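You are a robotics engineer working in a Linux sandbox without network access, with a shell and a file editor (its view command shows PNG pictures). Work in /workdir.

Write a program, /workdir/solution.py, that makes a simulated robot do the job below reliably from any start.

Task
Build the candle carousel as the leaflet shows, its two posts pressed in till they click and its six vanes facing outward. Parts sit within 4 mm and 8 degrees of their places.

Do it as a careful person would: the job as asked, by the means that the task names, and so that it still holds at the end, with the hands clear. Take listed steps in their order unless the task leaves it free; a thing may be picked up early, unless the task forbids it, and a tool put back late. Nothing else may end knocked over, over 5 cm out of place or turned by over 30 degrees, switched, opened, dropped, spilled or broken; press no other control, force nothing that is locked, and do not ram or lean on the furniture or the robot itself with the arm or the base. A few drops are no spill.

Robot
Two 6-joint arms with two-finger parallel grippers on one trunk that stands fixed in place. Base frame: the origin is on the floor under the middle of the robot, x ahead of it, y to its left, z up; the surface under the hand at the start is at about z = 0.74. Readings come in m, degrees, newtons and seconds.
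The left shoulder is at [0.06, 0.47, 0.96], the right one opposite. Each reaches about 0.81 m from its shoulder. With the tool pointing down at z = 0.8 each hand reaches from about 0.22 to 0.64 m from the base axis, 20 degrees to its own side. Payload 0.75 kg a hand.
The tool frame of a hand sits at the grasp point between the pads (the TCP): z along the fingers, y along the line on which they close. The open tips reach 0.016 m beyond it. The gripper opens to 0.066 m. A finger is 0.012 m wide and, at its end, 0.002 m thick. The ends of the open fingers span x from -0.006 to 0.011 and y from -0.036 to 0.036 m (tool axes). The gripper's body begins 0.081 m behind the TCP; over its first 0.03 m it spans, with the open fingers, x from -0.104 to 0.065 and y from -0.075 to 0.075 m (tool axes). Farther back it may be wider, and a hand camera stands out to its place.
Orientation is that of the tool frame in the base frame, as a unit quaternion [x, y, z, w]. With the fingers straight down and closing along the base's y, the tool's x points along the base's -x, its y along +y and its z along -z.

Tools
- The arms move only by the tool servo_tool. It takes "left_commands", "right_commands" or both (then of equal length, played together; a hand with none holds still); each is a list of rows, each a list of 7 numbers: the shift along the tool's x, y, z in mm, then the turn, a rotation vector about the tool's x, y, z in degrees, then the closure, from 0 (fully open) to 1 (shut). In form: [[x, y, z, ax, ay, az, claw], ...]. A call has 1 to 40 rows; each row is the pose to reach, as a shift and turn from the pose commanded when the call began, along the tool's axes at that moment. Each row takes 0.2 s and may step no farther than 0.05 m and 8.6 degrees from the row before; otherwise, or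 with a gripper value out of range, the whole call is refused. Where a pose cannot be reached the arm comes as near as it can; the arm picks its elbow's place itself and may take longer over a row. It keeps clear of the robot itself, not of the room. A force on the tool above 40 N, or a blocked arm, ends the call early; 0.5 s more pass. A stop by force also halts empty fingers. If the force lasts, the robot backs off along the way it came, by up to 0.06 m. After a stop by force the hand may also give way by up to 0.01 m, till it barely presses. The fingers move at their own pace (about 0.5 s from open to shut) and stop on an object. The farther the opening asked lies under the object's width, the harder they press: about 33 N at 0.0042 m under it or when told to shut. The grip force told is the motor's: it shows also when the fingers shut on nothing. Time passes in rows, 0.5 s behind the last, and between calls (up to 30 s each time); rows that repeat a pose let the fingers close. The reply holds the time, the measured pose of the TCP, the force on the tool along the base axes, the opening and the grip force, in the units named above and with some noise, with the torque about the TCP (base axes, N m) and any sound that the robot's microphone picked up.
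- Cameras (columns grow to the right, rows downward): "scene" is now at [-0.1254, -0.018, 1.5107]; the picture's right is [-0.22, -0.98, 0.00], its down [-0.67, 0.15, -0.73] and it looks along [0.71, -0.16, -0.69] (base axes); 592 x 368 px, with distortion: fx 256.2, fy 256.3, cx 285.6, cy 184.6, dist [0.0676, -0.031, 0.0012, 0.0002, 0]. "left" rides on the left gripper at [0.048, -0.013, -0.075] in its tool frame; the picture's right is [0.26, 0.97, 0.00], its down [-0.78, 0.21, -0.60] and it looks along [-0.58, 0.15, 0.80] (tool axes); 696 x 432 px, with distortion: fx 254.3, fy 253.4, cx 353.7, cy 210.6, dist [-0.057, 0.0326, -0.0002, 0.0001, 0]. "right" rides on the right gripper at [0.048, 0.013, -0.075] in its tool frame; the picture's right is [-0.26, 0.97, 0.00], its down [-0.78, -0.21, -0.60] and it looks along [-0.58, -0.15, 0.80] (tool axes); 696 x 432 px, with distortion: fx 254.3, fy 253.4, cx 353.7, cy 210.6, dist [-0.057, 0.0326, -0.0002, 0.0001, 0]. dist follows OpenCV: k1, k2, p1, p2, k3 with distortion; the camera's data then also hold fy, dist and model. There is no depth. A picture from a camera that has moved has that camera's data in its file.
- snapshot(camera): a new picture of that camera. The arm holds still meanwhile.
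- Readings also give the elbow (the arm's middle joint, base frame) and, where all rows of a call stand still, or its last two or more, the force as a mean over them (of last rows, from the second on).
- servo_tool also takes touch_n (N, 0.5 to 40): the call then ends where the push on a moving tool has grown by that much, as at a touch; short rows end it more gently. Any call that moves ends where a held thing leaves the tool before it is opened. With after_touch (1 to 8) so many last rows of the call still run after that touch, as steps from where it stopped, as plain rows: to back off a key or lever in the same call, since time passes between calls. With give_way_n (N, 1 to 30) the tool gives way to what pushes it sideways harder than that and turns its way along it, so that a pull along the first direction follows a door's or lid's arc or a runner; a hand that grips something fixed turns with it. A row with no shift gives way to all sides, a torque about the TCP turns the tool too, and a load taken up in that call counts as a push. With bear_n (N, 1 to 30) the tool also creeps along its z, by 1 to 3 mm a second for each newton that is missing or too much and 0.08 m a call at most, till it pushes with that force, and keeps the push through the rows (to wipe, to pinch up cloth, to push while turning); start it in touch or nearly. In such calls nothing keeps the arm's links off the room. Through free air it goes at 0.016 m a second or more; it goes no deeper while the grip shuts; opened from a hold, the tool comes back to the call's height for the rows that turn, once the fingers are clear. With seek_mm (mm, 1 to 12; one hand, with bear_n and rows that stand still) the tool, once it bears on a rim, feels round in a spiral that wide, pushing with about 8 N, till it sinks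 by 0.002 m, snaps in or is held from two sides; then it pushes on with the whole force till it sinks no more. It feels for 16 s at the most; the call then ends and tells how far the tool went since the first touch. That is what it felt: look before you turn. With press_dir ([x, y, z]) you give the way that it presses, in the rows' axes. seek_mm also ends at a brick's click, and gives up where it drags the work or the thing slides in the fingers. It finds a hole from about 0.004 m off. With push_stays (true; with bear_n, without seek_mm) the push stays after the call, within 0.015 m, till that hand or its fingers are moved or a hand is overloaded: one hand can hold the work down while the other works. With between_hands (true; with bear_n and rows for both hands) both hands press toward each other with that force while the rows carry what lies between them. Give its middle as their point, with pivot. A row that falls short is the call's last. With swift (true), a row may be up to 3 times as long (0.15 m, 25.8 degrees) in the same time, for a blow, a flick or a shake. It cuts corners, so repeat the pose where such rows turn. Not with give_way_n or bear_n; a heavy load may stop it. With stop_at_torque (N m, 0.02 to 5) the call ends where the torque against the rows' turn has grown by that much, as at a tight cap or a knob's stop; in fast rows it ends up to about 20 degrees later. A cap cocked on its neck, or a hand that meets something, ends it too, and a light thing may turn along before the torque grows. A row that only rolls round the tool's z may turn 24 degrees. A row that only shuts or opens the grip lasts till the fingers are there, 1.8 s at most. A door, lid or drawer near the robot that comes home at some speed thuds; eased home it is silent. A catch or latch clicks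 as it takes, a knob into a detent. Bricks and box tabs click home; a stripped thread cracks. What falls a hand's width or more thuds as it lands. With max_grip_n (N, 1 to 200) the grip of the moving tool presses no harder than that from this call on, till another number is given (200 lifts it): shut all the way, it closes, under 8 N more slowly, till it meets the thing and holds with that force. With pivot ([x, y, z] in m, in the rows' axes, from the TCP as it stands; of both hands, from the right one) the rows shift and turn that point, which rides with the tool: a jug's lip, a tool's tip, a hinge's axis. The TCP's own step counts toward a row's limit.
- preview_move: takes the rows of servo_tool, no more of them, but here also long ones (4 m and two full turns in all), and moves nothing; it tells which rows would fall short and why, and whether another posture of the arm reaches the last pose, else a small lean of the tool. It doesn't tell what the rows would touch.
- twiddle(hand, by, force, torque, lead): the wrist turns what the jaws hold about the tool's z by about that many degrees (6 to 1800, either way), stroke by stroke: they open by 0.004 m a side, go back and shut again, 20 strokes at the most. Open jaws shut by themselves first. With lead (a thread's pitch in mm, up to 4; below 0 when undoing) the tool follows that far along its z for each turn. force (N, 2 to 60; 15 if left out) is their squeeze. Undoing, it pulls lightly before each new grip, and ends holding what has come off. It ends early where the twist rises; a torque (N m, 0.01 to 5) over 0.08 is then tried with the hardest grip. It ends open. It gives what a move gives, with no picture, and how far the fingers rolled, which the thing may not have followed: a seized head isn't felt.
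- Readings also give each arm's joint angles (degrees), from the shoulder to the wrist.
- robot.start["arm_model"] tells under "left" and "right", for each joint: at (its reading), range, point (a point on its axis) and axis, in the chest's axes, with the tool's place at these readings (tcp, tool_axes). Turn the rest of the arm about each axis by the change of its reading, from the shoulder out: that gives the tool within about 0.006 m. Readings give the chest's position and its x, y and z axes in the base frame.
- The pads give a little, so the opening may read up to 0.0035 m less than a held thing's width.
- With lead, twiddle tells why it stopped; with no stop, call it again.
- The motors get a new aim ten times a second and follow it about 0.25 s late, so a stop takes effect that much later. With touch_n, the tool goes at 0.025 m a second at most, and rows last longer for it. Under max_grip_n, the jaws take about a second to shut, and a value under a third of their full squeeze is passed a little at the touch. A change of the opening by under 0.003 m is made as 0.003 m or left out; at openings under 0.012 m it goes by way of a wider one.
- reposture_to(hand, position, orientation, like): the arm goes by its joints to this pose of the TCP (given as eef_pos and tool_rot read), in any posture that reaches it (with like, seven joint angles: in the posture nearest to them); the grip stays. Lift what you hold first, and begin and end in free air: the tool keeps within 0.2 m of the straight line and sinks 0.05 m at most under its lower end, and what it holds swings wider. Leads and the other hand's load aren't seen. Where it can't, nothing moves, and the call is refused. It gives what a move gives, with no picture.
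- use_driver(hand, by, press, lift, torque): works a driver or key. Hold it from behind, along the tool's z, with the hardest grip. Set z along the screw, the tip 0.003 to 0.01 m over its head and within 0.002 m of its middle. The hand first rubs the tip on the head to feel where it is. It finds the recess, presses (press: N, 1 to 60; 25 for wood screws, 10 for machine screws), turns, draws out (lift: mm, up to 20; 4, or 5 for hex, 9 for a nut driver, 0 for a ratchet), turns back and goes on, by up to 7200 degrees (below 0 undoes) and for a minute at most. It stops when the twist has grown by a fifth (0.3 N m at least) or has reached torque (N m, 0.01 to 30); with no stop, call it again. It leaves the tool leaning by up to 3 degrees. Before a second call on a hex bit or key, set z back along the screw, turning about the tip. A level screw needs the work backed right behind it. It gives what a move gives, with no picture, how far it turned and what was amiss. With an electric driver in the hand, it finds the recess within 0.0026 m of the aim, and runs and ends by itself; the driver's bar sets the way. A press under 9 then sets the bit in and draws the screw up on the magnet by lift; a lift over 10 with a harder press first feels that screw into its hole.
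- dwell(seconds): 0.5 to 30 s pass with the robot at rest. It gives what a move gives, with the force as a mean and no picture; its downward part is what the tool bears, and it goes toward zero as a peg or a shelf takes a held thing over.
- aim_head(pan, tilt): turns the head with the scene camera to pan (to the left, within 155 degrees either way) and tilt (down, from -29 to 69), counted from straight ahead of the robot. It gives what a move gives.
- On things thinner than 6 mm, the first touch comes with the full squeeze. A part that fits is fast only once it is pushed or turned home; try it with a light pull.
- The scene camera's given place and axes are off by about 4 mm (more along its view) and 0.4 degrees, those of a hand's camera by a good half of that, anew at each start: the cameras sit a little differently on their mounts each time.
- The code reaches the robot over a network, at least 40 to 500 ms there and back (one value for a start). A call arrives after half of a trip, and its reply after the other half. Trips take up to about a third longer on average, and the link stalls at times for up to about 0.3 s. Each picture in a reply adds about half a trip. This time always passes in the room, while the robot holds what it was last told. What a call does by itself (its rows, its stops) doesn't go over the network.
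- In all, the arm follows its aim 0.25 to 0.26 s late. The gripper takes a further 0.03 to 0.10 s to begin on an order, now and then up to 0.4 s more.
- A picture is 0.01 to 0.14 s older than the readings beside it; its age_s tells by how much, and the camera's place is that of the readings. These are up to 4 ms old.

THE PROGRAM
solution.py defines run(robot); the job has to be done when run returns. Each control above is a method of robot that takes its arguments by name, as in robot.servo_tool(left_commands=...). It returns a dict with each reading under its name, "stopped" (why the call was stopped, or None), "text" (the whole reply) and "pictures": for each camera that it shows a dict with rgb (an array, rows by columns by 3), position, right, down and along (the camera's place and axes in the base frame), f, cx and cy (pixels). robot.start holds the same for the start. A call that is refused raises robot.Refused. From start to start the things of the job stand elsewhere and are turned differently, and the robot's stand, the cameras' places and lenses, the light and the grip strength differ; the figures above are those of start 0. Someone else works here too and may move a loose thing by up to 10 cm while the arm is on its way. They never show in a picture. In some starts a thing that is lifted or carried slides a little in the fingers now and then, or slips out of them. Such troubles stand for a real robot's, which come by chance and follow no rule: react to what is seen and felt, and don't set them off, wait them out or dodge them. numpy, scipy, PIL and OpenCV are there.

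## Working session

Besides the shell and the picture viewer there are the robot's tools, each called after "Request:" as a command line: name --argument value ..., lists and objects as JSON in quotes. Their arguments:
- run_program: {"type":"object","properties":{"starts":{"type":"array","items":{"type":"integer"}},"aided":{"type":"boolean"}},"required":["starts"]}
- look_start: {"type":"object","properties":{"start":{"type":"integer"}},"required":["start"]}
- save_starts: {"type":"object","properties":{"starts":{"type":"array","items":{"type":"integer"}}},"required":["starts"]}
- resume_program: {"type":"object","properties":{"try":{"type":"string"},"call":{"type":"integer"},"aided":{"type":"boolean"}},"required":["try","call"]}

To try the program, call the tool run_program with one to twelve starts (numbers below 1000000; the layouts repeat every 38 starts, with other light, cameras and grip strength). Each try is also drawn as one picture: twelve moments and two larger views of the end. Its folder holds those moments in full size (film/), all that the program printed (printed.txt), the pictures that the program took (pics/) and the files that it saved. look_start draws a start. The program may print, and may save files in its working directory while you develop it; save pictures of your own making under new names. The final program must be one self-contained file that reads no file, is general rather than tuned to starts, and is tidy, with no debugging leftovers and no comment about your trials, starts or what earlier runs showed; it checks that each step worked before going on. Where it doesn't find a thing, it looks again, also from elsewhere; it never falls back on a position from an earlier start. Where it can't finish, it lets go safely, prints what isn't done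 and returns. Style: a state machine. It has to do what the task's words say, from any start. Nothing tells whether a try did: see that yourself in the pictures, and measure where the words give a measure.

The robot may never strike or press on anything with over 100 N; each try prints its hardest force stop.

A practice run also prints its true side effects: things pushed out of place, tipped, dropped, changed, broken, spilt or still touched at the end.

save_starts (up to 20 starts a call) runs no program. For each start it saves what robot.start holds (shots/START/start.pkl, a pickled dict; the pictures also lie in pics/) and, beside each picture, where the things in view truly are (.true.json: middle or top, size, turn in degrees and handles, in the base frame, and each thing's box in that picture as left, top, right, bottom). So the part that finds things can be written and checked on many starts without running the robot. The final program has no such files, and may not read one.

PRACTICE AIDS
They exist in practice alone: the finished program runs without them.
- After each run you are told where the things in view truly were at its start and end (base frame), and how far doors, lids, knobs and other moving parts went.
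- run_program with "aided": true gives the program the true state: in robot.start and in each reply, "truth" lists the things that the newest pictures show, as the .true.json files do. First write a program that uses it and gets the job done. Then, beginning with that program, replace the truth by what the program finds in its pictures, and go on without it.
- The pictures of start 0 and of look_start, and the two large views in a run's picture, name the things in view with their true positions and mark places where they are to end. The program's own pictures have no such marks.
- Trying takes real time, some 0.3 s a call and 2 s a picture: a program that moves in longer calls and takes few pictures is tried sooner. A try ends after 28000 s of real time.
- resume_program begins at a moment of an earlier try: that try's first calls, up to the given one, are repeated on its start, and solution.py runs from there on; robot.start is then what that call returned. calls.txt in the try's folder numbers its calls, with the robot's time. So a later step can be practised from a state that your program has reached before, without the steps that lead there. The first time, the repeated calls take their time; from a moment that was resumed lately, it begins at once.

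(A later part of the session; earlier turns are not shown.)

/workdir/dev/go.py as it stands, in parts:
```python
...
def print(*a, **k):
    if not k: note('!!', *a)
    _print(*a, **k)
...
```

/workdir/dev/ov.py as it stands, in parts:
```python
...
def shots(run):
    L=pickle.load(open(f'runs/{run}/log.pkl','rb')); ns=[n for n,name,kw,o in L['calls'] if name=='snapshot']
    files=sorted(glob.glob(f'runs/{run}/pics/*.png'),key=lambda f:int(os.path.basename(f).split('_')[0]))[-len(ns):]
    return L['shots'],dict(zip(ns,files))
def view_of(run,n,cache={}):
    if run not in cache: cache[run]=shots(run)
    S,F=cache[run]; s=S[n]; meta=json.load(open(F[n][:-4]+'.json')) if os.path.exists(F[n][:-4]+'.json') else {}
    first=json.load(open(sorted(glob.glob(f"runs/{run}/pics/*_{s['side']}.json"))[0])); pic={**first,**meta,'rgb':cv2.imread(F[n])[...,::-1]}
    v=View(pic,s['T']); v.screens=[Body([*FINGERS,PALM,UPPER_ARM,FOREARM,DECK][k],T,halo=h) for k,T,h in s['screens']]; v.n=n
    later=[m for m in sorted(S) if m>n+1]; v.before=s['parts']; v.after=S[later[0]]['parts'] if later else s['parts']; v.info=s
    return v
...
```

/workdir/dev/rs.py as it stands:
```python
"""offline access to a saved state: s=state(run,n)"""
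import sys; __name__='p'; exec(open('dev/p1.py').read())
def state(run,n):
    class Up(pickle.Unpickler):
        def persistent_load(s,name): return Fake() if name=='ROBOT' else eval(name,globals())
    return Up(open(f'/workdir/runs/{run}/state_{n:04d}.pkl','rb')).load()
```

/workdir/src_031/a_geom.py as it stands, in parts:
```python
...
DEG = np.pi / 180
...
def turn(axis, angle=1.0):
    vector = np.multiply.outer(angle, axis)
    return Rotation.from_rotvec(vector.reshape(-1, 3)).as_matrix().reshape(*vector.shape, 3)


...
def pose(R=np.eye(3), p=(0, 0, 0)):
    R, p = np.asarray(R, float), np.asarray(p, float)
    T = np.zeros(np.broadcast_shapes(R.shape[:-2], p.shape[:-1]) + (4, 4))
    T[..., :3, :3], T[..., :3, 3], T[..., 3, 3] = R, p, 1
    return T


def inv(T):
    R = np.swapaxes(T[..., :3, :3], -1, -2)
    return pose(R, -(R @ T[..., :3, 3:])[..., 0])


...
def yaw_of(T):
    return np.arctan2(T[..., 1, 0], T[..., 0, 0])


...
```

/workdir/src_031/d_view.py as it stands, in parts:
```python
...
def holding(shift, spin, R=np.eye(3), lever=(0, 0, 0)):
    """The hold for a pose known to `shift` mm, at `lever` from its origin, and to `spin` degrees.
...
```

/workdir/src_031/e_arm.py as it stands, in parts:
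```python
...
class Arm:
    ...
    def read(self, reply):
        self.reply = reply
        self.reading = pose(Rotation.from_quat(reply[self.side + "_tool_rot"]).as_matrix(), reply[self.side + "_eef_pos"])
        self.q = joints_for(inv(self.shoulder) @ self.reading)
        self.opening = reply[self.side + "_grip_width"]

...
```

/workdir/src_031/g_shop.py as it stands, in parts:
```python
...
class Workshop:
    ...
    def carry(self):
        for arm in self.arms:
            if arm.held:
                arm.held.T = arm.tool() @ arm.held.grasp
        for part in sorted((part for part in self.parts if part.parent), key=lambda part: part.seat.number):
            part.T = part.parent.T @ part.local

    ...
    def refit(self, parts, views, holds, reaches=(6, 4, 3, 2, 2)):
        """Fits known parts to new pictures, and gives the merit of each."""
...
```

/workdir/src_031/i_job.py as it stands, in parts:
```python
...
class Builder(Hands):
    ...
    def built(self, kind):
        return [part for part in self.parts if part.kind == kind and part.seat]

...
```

View /workdir/pics/m.png

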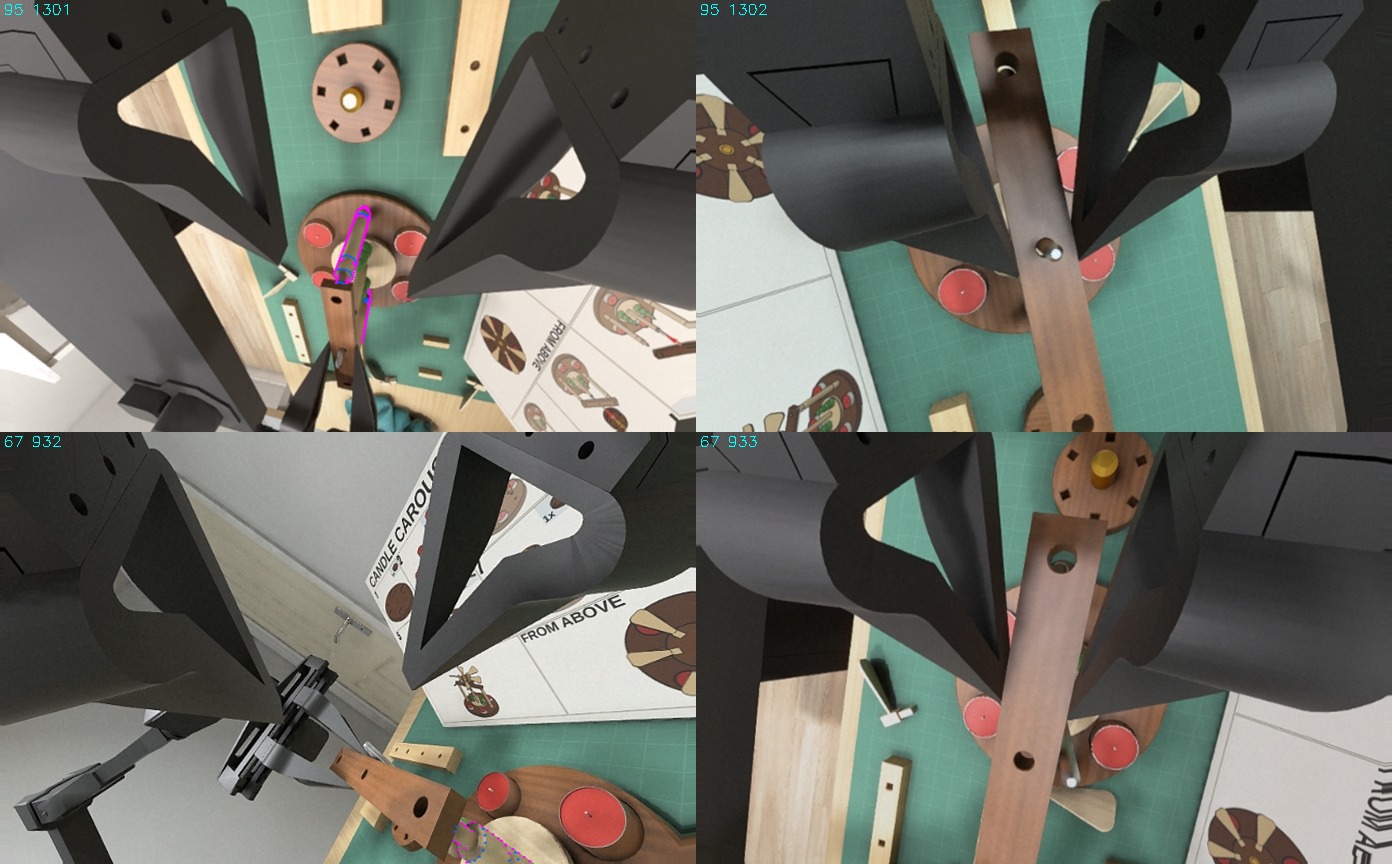

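```bash
cd /workdir; export OMP_NUM_THREADS=1; cat > /tmp/t5.py <<'EOF'
exec(open('/workdir/dev/ov.py').read().split("if sys.argv[0]")[0])
import re
for d in sorted(glob.glob('runs/031*')):
    run=d[5:]; S=shots(run)[0]; cps=[]; kind=None
    for l in open(d+'/notes.txt'):
        if l.startswith('fetch'): kind=l.split()[1]
        m=re.match(r'== (\w+) n=(\d+)',l)
        if m: cps.append((m[1],int(m[2]),kind))
    ends=[(cps[i-1][1],cps[i][1]) for i in range(1,len(cps)) if cps[i-1][0]=='build_in' and cps[i][2]=='tree']
    out=[]
    for a,b in ends[-2:]:
        s=state(run,b); ks=[k for k in sorted(S) if a<k<=b]; views=[view_of(run,k) for k in ks[-2:]]
        ps=s.built('post')+s.built('rotor')
        for p in ps:
            p.T=s.base.T@p.seat.T@pose(turn(Z,yaw_of(p.local)-yaw_of(p.seat.T)))
            if p.parent: p.local=inv(s.base.T)@p.T
        s.carry(); o=[]
        for p in ps:
            m=s.refit([p],views,[holding((.3,.3,1),(2.5,2.5,.01))],(8,6,4,3,2,2))[0]
            o.append('%s%s~%s'%(p.kind[0],(p.T[:2,2]/DEG).round(1),(np.sqrt(np.diag(p.spread))[[4,3]]/DEG).round(1)))
        out.append(' '.join(o))
    print(run[9:],*out,sep='\n   ',flush=True)
EOF
python /tmp/t5.py 2>&1 | cut -c1-200
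```

```text
102
   p[-0. -0.]~[0.2 0.2] p[-0.1  0.1]~[0.2 0.3] r[-2.7  1.4]~[0.2 0.2]
   p[-0.  -0.1]~[0.3 0.2] p[-0.1  0.1]~[0.2 0.3] r[ 2.  -1.9]~[0.2 0.2]
107
   p[ 0.1 -0.1]~[0.4 0.3] p[0.1 0.2]~[0.6 0.3] r[-3.   2.1]~[0.3 0.1]
   p[ 0.1 -0.1]~[0.2 0.4] p[0.7 0.5]~[0.4 0.9] r[-2.1  0.4]~[0.2 0.1]
47
   p[0.1 0. ]~[0.2 0.3] p[-0.1  0.1]~[0.4 2. ] r[-1.3  0.7]~[0.2 0.1]
50
   p[ 0.  -0.1]~[0.4 0.2] p[ 0.1 -0.2]~[0.2 1.2] r[-2.9  1.4]~[0.2 0.1]
   p[0.5 0.1]~[1.4 1.5] p[ 0.2 -0.1]~[0.2 0.3] r[-2.2 -1.4]~[0.2 0.1]
67
   p[-0.8 -0.3]~[0.4 0.3] p[0.  0.4]~[0.2 1.4] r[-3.2  0.9]~[0.2 0.1]
   p[-0.1 -0.6]~[0.4 0.9] p[-0.1 -0.1]~[0.2 0.3] r[-2.5  1. ]~[0.2 0.1]
76
   p[0.3 0. ]~[0.3 0.2] p[-0.   0.2]~[0.2 0.5] r[-3.1  1.1]~[0.1 0.2]
   p[0.1 0.1]~[0.3 0.2] p[-0.  0.]~[0.2 0.6] r[ 0.2 -0.2]~[0.1 0.1]
78
   p[ 0.  -0.1]~[0.2 0.6] p[0. 0.]~[0.3 0.2] r[-2.9  2. ]~[0.2 0.1]
   p[ 0.  -0.1]~[0.2 0.4] p[ 0.1 -0.1]~[0.8 0.8] r[-0.2 -0.1]~[0.2 0.1]
81
   p[-0.1 -0.2]~[0.3 0.6] p[-0.   0.2]~[0.2 0.2] r[-1.8 -2.9]~[0.2 0.2]
   p[-0.5 -0.4]~[0.3 0.6] p[0.1 0.1]~[0.2 0.3] r[-1.3  2.8]~[0.2 0.2]
93
   p[ 0.1 -0.2]~[0.2 0.4] p[-0.1  0.1]~[0.3 0.4] r[-1.8  2.4]~[0.2 0.1]
   p[0.1 0.1]~[0.2 1. ] p[0.3 0.1]~[1.2 0.4] r[-1.1  0.4]~[0.2 0.1]
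95
   p[0.9 0.3]~[0.4 0.3] p[0.1 0.2]~[0.2 1.1] r[-2.   1.6]~[0.2 0.1]
   p[-0.  0.]~[0.3 0.3] p[0.1 0. ]~[0.2 0.4] r[-0.1  0. ]~[0.2 0.1]
```

```bash
cd /workdir; wc -l src/*.py; cat dev/cfg.py; cat dev/build.py; cat dev/ed.py; cat dev/go.py | head -80
```

```text
    95 src/a_geom.py
   152 src/b_shape.py
   170 src/c_models.py
   219 src/d_view.py
   181 src/dd_find.py
   250 src/e_arm.py
   199 src/f_plan.py
   303 src/g_shop.py
   433 src/h_hands.py
   490 src/i_job.py
  2492 total
FROM = None
def PREP(shop): pass
TESTED = []
def STOP(shop):
    if shop.state == 'wind_up' and not TESTED and not shop.undone() and shop.robot.n % 2 and shop.robot.n < 1400:
        TESTED.append(1); a = 22 if shop.robot.n % 4 == 1 else -22
        try: note('TEST', a, shop.nudge(shop.built('rotor')[0], a * DEG))
        except Trouble as e: note('!! test', e)
        shop.state = 'inspect'
    return shop.setbacks > 7
import sys,glob
s=''.join(open(f).read().rstrip('\n')+'\n\n\n' for f in sorted(glob.glob('/workdir/src/[a-z]*_*.py'))).rstrip('\n')+'\n'
for a in sys.argv[1:]: s+='\n\n'+open(f'/workdir/dev/{a}.py').read()
open('/workdir/solution.py','w').write(s); compile(s,'s','exec'); print(len(s.splitlines()),'lines')
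def sub(f,a,b):
    f='/workdir/src/'+f+'.py'; s=open(f).read(); assert s.count(a)==1,(f,a,s.count(a)); open(f,'w').write(s.replace(a,b))
def between(f,a,b,new):
    f='/workdir/src/'+f+'.py'; s=open(f).read(); assert s.count(a)==1,(f,a,s.count(a)); i=s.index(a); j=s.index(b,i) if b else len(s); open(f,'w').write(s[:i]+new+s[j:])
def note(*a):
    with open('notes.txt', 'a') as f: print(*[f'{x:.3f}' if isinstance(x, float) else x for x in a], file=f)
_print = print
def print(*a, **k):
    if not k: note('!!', *a)
    _print(*a, **k)
def checkpoint(shop):
    dump(shop); note(f'== {shop.state} n={shop.robot.n} t={shop.robot.t} cpu={time.process_time():.0f}')
    if STOP(shop): shop.state = None
def run(robot):
    try:
        robot = Spy(robot); shop = restore(robot, *FROM) if FROM else Builder(robot)
        if FROM: PREP(shop)
        shop.run()
    except Exception: traceback.print_exc(file=__import__('sys').stdout)
    finish(robot); note('peak MB', __import__('resource').getrusage(0).ru_maxrss // 1024)
```

```bash
cd /workdir; cat src/a_geom.py src/b_shape.py src/c_models.py
```

```text
import collections
import contextlib
import functools
import itertools

import cv2
import numpy as np
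from scipy.spatial import ConvexHull
from scipy.spatial.transform import Rotation

# ----------------------------------------------------------------------------- poses

MM = 0.001
DEG = np.pi / 180
X, Y, Z = np.eye(3)
DOWN = np.diag([-1.0, 1.0, -1.0])


def turn(axis, angle=1.0):
    vector = np.multiply.outer(angle, axis)
    return Rotation.from_rotvec(vector.reshape(-1, 3)).as_matrix().reshape(*vector.shape, 3)


def turn_of(R):
    return Rotation.from_matrix(R.reshape(-1, 3, 3)).as_rotvec().reshape(R.shape[:-1])


def euler(order, *angles):
    return functools.reduce(np.matmul, (turn(np.eye(3)["XYZ".index(k)], a) for k, a in zip(order, angles)))


def pose(R=np.eye(3), p=(0, 0, 0)):
    R, p = np.asarray(R, float), np.asarray(p, float)
    T = np.zeros(np.broadcast_shapes(R.shape[:-2], p.shape[:-1]) + (4, 4))
    T[..., :3, :3], T[..., :3, 3], T[..., 3, 3] = R, p, 1
    return T


def inv(T):
    R = np.swapaxes(T[..., :3, :3], -1, -2)
    return pose(R, -(R @ T[..., :3, 3:])[..., 0])


def apply(T, P):
    """Carries a point, or rows of points, by one pose or a stack of them."""
    P = np.asarray(P, float)
    if P.ndim == 1:
        return T[..., :3, :3] @ P + T[..., :3, 3]
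    return P @ np.swapaxes(T[..., :3, :3], -1, -2) + T[..., None, :3, 3]


def shifted(T, d):
    return pose(T[..., :3, :3], T[..., :3, 3] + d)


def nudged(T, d):
    """Shifts a pose by d[:3] and turns it by d[3:] about its own origin, in outer axes."""
    return pose(turn(d[..., 3:]) @ T[..., :3, :3], T[..., :3, 3] + d[..., :3])


def gap(T, T0):
    """The nudge that leads from T0 to T."""
    turned = turn_of(T[..., :3, :3] @ np.swapaxes(T0[..., :3, :3], -1, -2))
    return np.concatenate([T[..., :3, 3] - T0[..., :3, 3], turned], -1)


def about(point, R):
    return pose(R, point - R @ point)


def norm(v):
    return np.linalg.norm(v, axis=-1)


def unit(v):
    return v / np.maximum(norm(v), 1e-12)[..., None]


def angle(a, b):
    return np.arccos(np.clip(np.sum(unit(a) * unit(b), -1), -1, 1))


def yaw_of(T):
    return np.arctan2(T[..., 1, 0], T[..., 0, 0])


def wrapped(value, period):
    return (value + period / 2) % period - period / 2


def aligning(a, b):
    """The least turn that lays direction a on direction b."""
    return turn(unit(np.cross(a, b)) * angle(a, b))


# ----------------------------------------------------------------------------- shapes

COMPASS = unit(np.array([d for d in itertools.product((-1.0, 0.0, 1.0), repeat=3) if any(d)]))


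class Shape:
    """A rigid thing made of convex solids, with the edges that a camera sees. Built in mm."""

    def __init__(self, step):
        self.step = step
        self.solids, self.hulls = [], []
        self.edges = np.zeros((0, 12))  # point, tangent, the two faces' normals
        self.limbs = np.zeros((0, 5))   # radius, height, normal (r, z), side

    def solid(self, corners):
        corners = np.asarray(corners, float) * MM
        hull = ConvexHull(corners)
        planes = hull.equations[np.unique(hull.equations.round(5), axis=0, return_index=True)[1]]
        bevels = np.c_[COMPASS, -(corners @ COMPASS.T).max(0)][(COMPASS @ planes[:, :3].T).max(1) < 0.95]
        self.solids.append((planes, np.vstack([planes, bevels]), corners.min(0), corners.max(0)))
        self.hulls.append((hull, self.step * MM))

    def _edge(self, P, tangent, n1, n2):
        rows = [np.broadcast_to(v, P.shape) for v in (P * MM, unit(tangent), n1, n2)]
        self.edges = np.vstack([self.edges, np.hstack(rows)])

    def _count(self, length, least=1):
        return max(least, int(length / self.step + 0.43))

    def line(self, a, b, n1=Z, n2=-Z, least=1):
        a, b = np.array(a, float), np.array(b, float)
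        n = self._count(norm(b - a), least)
        self._edge(a + np.outer((np.arange(n) + 0.5) / n, b - a), b - a, n1, n2)

    def ring(self, r, z, at=(0, 0), n1=(0, 1), n2=(0, 1)):
        n = self._count(2 * np.pi * r, 12)
        out = turn(Z, (np.arange(n) + 0.5) * 2 * np.pi / n)[:, :, 0]
        self._edge(out * r + [*at, z], np.cross(Z, out), out * n1[0] + Z * n1[1], out * n2[0] + Z * n2[1])

    def square(self, side, z, at, spin=0.0):
        P = np.array([[1, 1, 0], [-1, 1, 0], [-1, -1, 0], [1, -1, 0]]) * side / 2 @ turn(Z, spin).T + [*at, z]
        for a, b in zip(P, np.roll(P, -1, 0)):
            self.line(a, b, Z, Z, least=2)

    def prism(self, outline, z0, z1, R=np.eye(3), p=(0, 0, 0), hidden=()):
        """A convex, anticlockwise outline drawn out from z0 to z1, then turned and shifted."""
        lo, hi = (np.c_[outline, np.full(len(outline), z)] @ R.T + p for z in (z0, z1))
        up, ahead = R[:, 2], np.roll(lo, -1, 0) - lo
        sides = unit(np.cross(ahead, up))
        self.solid(np.vstack([lo, hi]))
        for i, side in enumerate(sides):
            for face, normal in ((lo, -up), (hi, up)):
                if i not in hidden and not (face is hi and "top" in hidden):
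                    self.line(face[i], face[i] + ahead[i], side, normal)
            if side @ sides[i - 1] < 0.5 and i not in hidden and (i - 1) % len(lo) not in hidden:
                self.line(lo[i], hi[i], side, sides[i - 1])

    def box(self, x0, x1, y0, y1, z0, z1, **more):
        self.prism([(x0, y0), (x1, y0), (x1, y1), (x0, y1)], z0, z1, **more)

    def lathe(self, profile, sharp):
        """A turned body from its (radius, height) profile, listed from the bottom up; bends over `sharp` degrees show."""
        profile = np.array(profile, float)
        steps = np.diff(profile, axis=0)
        normals = unit(np.c_[steps[:, 1], -steps[:, 0]])
        for i, (a, b) in enumerate(zip(profile, profile[1:])):
            if b[1] > a[1] + 0.01:
                sides = 12 if a[0] < 12 else 24
                out = turn(Z, np.arange(sides) * 2 * np.pi / sides)[:, :, 0]
                self.solid(np.vstack([out * r + Z * z for r, z in (a, b)]))
                n = self._count(norm(b - a))
                for k, side in itertools.product(range(n), (-1, 1)):
                    self.limbs = np.vstack([self.limbs, np.r_[(a + (b - a) * (k + 0.5) / n) * MM, normals[i], side]])
            if i and angle(normals[i - 1], normals[i]) > sharp * DEG and steps[i - 1] @ normals[i] > 0:
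                self.ring(*a, (0, 0), normals[i - 1], normals[i])

    def done(self):
        self.corners = np.vstack([hull.points for hull, _ in self.hulls])
        self.low, self.high = self.corners.min(0), self.corners.max(0)
        self.middle = (self.low + self.high) / 2
        self.radius = norm(self.corners - self.middle).max()
        self.spine = self.limbs[::4, :2][self.limbs[::4, 0] < 9 * MM]  # radius and height where it is slender
        return self

    def skin(self):
        """Points spread over the surface, about one step apart."""
        spread = [self.corners]
        for hull, step in self.hulls:
            dense = []
            for a, b, c in hull.points[hull.simplices]:
                n = int(2 * max(norm(b - a), norm(c - a), norm(c - b)) / step) + 1
                u, v = (np.array(np.triu_indices(n + 1)) / n)[..., None]
                dense.append(a + u * (b - a) + (1 - v) * (c - a))
            dense = np.vstack(dense)
            dense = dense[np.argsort(-norm(dense - dense.mean(0)))]
            spread.append(dense[np.unique(np.floor(dense / step), axis=0, return_index=True)[1]])
        spread = np.vstack(spread)
        return spread[self.distance(spread, 0.01) > -1.5 * MM]

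    def distance(self, P, far):
        """How far points lie outside (below nil: inside), up to `far`."""
        least = np.full(len(P), far)
        close = np.flatnonzero(np.all((P > self.low - far) & (P < self.high + far), 1))
        P = P[close]
        for _, planes, low, high in self.solids if len(P) else ():
            near = np.all((P > low - far) & (P < high + far), 1)
            least[close[near]] = np.minimum(least[close[near]], (P[near] @ planes[:, :3].T + planes[:, 3]).max(1))
        return least

    def outline(self, eye):
        """Edge points that face an eye: places, tangents, weights and outward normals (nil on creases)."""
        P, tangent, n1, n2 = (self.edges[:, i:i + 3] for i in (0, 3, 6, 9))
        sight = unit(eye - P)
        f1, f2 = np.sum(n1 * sight, 1), np.sum(n2 * sight, 1)
        rim = np.minimum(f1, f2) < 0
        crease = np.where(np.sum(n1 * n2, 1) > 0.99, 1.0, 0.4) * (np.minimum(f1, f2) > 0.15)
        weight = np.where(rim, np.maximum(f1, f2) > 0, crease)
        out = (n1 + n2) * rim[:, None]
        if len(self.limbs):
            r, z, nr, nz, side = self.limbs.T
            cos = (r - nz * (eye[2] - z) / nr) / max(norm(eye[:2]), 1e-6)
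            phi = np.arctan2(eye[1], eye[0]) + side * np.arccos(np.clip(cos, -1, 1))
            c, s = np.cos(phi), np.sin(phi)
            P = np.vstack([P, np.c_[r * c, r * s, z]])
            tangent = np.vstack([tangent, np.c_[-nz * c, -nz * s, nr]])
            out = np.vstack([out, np.c_[nr * c, nr * s, nz]])
            weight = np.r_[weight, np.abs(cos) < 0.95]
        return P, tangent, weight, out

    def hides(self, P, eye, grow=-0.3 * MM):
        """Which points this shape hides from the eye (both in its own frame)."""
        hidden = np.zeros(len(P), bool)
        ray = P - eye
        length2 = np.maximum(np.sum(ray * ray, 1), 1e-12)

        def passing(middle, radius):
            t = np.clip(ray @ (middle - eye) / length2, 0, 1)
            return np.flatnonzero(~hidden & (norm(eye - middle + ray * t[:, None]) < radius + max(grow, 0)))

        for planes, _, low, high in self.solids if len(passing(self.middle, self.radius)) else ():
            near = passing((low + high) / 2, norm(high - low) / 2)
            if len(near):
                at_point = P[near] @ planes[:, :3].T + planes[:, 3] - grow
                at_eye = planes[:, :3] @ eye + planes[:, 3] - grow
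                t = at_point / np.where(at_point == at_eye, 1e-12, at_point - at_eye)
                enter = np.where(at_point > 0, np.where(at_eye > 0, 2, t), 0).max(1)
                leave = np.where((at_point <= 0) & (at_eye > 0), t, 1).min(1)
                hidden[near] = enter < leave
        return hidden


# ----------------------------------------------------------------------------- the kit
# The world frame lies on the mat under the middle of the base, x toward the leaflet. Sizes in mm.

MAT_HEIGHT = 0.749
MAT = (-200, 359, -350, 350)
MAT_THICK = 9
BASE_TOP = 17
RECESSES = [(x, y) for x in (58.15, -58.15) for y in (40.7, -40.7)]
POST_HOLES = [(0, 72), (0, -72)]
TREE_HOLES = [(29, 0), (-29, 0)]
DISC_TOP = 25.6
VANE_RING = 33
HUB_TOP = 15.2
BLADE = turn(X, 27.8 * DEG)
BLADE_HEIGHT = 26


COUNTS = dict(tealight=4, post=2, rotor=1, tree=2, bridge=1, hub=1, vane=6)
PERIODS = dict(rotor=180 * DEG, hub=60 * DEG)  # the parts that spin, and the turns after which they look the same
RACKED = {  # where the racks hold parts: x, y, z and the turn in degrees
    "post": [(100, 320, 4, 0), (100, 270, 4, 0)],
    "tree": [(100, 215, 9, 0), (100, 165, 9, 0)],
    "rotor": [(-5, 290, 0, 0)],
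    "bridge": [(110, -225, 12, 0)],
    "vane": [(x, y, 0.5, spin) for x in (-140, -25) for y in (-150, -215, -280) for spin in (0, 90, 180, 270)],
}


def base_shape():
    s = turned_shape(5, (96.3, 0), (96.3, BASE_TOP))
    for radius, holes in ((20.2, RECESSES), (3.9, POST_HOLES), (2.9, [(0, 0)])):
        for at in holes:
            s.ring(radius, BASE_TOP, at)
    return s


def bench_shape(s):
    """Adds the racks, the mat and the leaflet to a shape."""
    for x in (-140, -25):
        s.box(x - 12.1, x + 12.1, -305, -125, 0, 15.6)
        for y in (-150, -215, -280):
            s.square(7.2, 15.6, (x, y))
    s.box(84.1, 116.3, 140, 345, 0, 15.5)
    s.box(-35, 25, 250, 330, 0, 17.6)
    for y in (-175, -275):
        s.box(90.3, 130, y - 5.9, y + 5.9, 0, 11.6)
    s.step = 10
    s.box(*MAT, -MAT_THICK, 0)
    s.box(0, 3, -210, 210, 0, 300, R=turn(Y, 30 * DEG), p=(156.9, 0, 5.5))
    return s.done()


def corners(x0, x1, y0, y1, *heights):
    return list(itertools.product((x0, x1), (y0, y1), heights))


def blocks(*solids):
    s = Shape(50)
    for solid in solids:
        s.solid(solid)
    return s.done()


def turned_shape(step, *profile, sharp=26):
    s = Shape(step)
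    s.lathe([(0, profile[0][1]), *profile, (0, profile[-1][1])], sharp)
    return s


def rotor_shape():
    s = turned_shape(4, (2.9, 0), (2.9, 18.4), (42.9, 18.4), (42.9, DISC_TOP), (7, DISC_TOP), (7, 99.6), (2.9, 99.6),
                     (2.9, 159.2))
    for at in TREE_HOLES:
        s.ring(2.9, DISC_TOP, at)
    return s


def post_shape():
    grooves = [(r, z + dz) for z in (26.7, 102.3) for r, dz in ((8, -2.5), (6.3, 0), (8, 2.5))]
    return turned_shape(3, (3.9, 0), (3.9, 11.8), (8, 11.8), *grooves, (8, 117.2), (3.9, 117.2), (3.9, 128.5))


def tree_shape():
    return turned_shape(2, (2.85, 0), (2.85, 6.7), (11.8, 6.7), (11, 17.5), (8.9, 19.8), (9.4, 19.8), (8.4, 30.3),
                        (6.5, 32.5), (7, 32.5), (6, 43), (3.2, 46), (0.3, 52.3), sharp=46)


def bridge_shape():
    s = Shape(4)
    s.box(-12.05, 12.05, -85, 85, 0, 8.8)
    for radius, at in ((3.4, (0, 0)), (4.1, POST_HOLES[0]), (4.1, POST_HOLES[1])):
        s.ring(radius, 8.8, at)
    return s


def hub_shape():
    s = turned_shape(3.5, (42.6, 0), (42.6, HUB_TOP), (9.6, HUB_TOP), (9.6, 33.2), (5.9, 38))
    for spin in np.arange(6) * 60 * DEG:
        s.square(7.3, HUB_TOP, VANE_RING * turn(Z, spin)[:2, 0], spin)
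    return s


def vane_shape():
    s = Shape(2.5)
    s.box(-3.4, 3.4, -3.4, 3.4, 0, 15.1, hidden=("top",))
    s.box(-5.75, 5.75, -5.75, 5.75, 15.1, 35)
    half = [(5.75, 5.2), (56.7, 18), (61.6, 17.6), (65.8, 14.6), (68, 10.2)]
    s.prism([(x, -w) for x, w in half] + half[::-1], -1.3, 1.3, BLADE, (0, 0, BLADE_HEIGHT), hidden=(9,))
    return s


SWEEP = turned_shape(20, (104, 14), (104, 38)).done()  # the room that the vanes take as the hub turns
KIT, BENCH = bench_shape(base_shape()), bench_shape(Shape(5))
KIT_ITEMS = blocks(*(hull.points / MM for hull, _ in KIT.hulls if hull.points[:, 2].max() > 0))
LEAFLET = blocks(corners(157, 340, -212, 212, 0) + corners(307, 340, -212, 212, 265))
ROOM = blocks(corners(-245, 500, -900, 900, -60, -MAT_THICK), corners(-100, 500, -900, -440, -MAT_THICK, 60),
              LEAFLET.corners / MM)           # the table, whatever lies beside the mat, and the leaflet's stand
HAZE = blocks(corners(-245, 300, -450, 450, 0, 165))  # where parts not yet found may stand
SHAPES = {
    "base": base_shape().done(),
    "tealight": turned_shape(3, (18.9, 0), (19, 15.7)).done(),
    "post": post_shape().done(),
    "rotor": rotor_shape().done(),
    "tree": tree_shape().done(),
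    "bridge": bridge_shape().done(),
    "hub": hub_shape().done(),
    "vane": vane_shape().done(),
}


# ----------------------------------------------------------------------------- the robot's shape

def finger_shape():
    """The finger on the tool's +y side, shut."""
    cuts = [corners(-3.5, 7.5, 0.2, 2, 16), corners(-10.5, 10.5, 1.4, 9.5, 0), corners(-25.5, 16.5, 4, 26, -35),
            corners(-29, 25, 4.5, 29, -42) + corners(-32, 26, 5, 30, -52) + corners(-28, 21, 5.5, 30, -58),
            corners(-25, 19, 6, 30, -80)]
    s = Shape(0)
    for s.step, piece in ((2.5, cuts[0] + cuts[1]), (5, cuts[1] + cuts[2]), (10, cuts[2] + cuts[3]),
                          (14, corners(-25, 19, 5.5, 30, -58) + cuts[4])):
        s.solid(piece)
    return s


def mirrored(shape):
    s = Shape(0)
    for hull, step in shape.hulls:
        s.step = step / MM
        s.solid(hull.points * [1, -1, 1] / MM)
    return s


def palm_shape():
    """The rail, the two cameras and the wrist."""
    s = Shape(14)
    s.solid(corners(-34, 20, -77, 77, -78, -106))
    s.solid(corners(15, 64, -27, 27, -69, -93))
    s.solid(corners(-104, -62, -24, 24, -90, -132) + corners(-62, -34, -24, 24, -104, -126))
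    s.step = 22
    s.solid(corners(-38, 30, -32, 32, -106, -215))
    return s


FINGERS = finger_shape().done(), mirrored(finger_shape()).done()
PALM = palm_shape().done()
UPPER_ARM = turned_shape(35, (55, 0), (50, 340)).done()
FOREARM = turned_shape(25, (45, -30), (36, 320)).done()
DECK = blocks(corners(-300, 130, -600, 600, 0, 835), corners(-300, 178, -380, 380, 0, 860))
```

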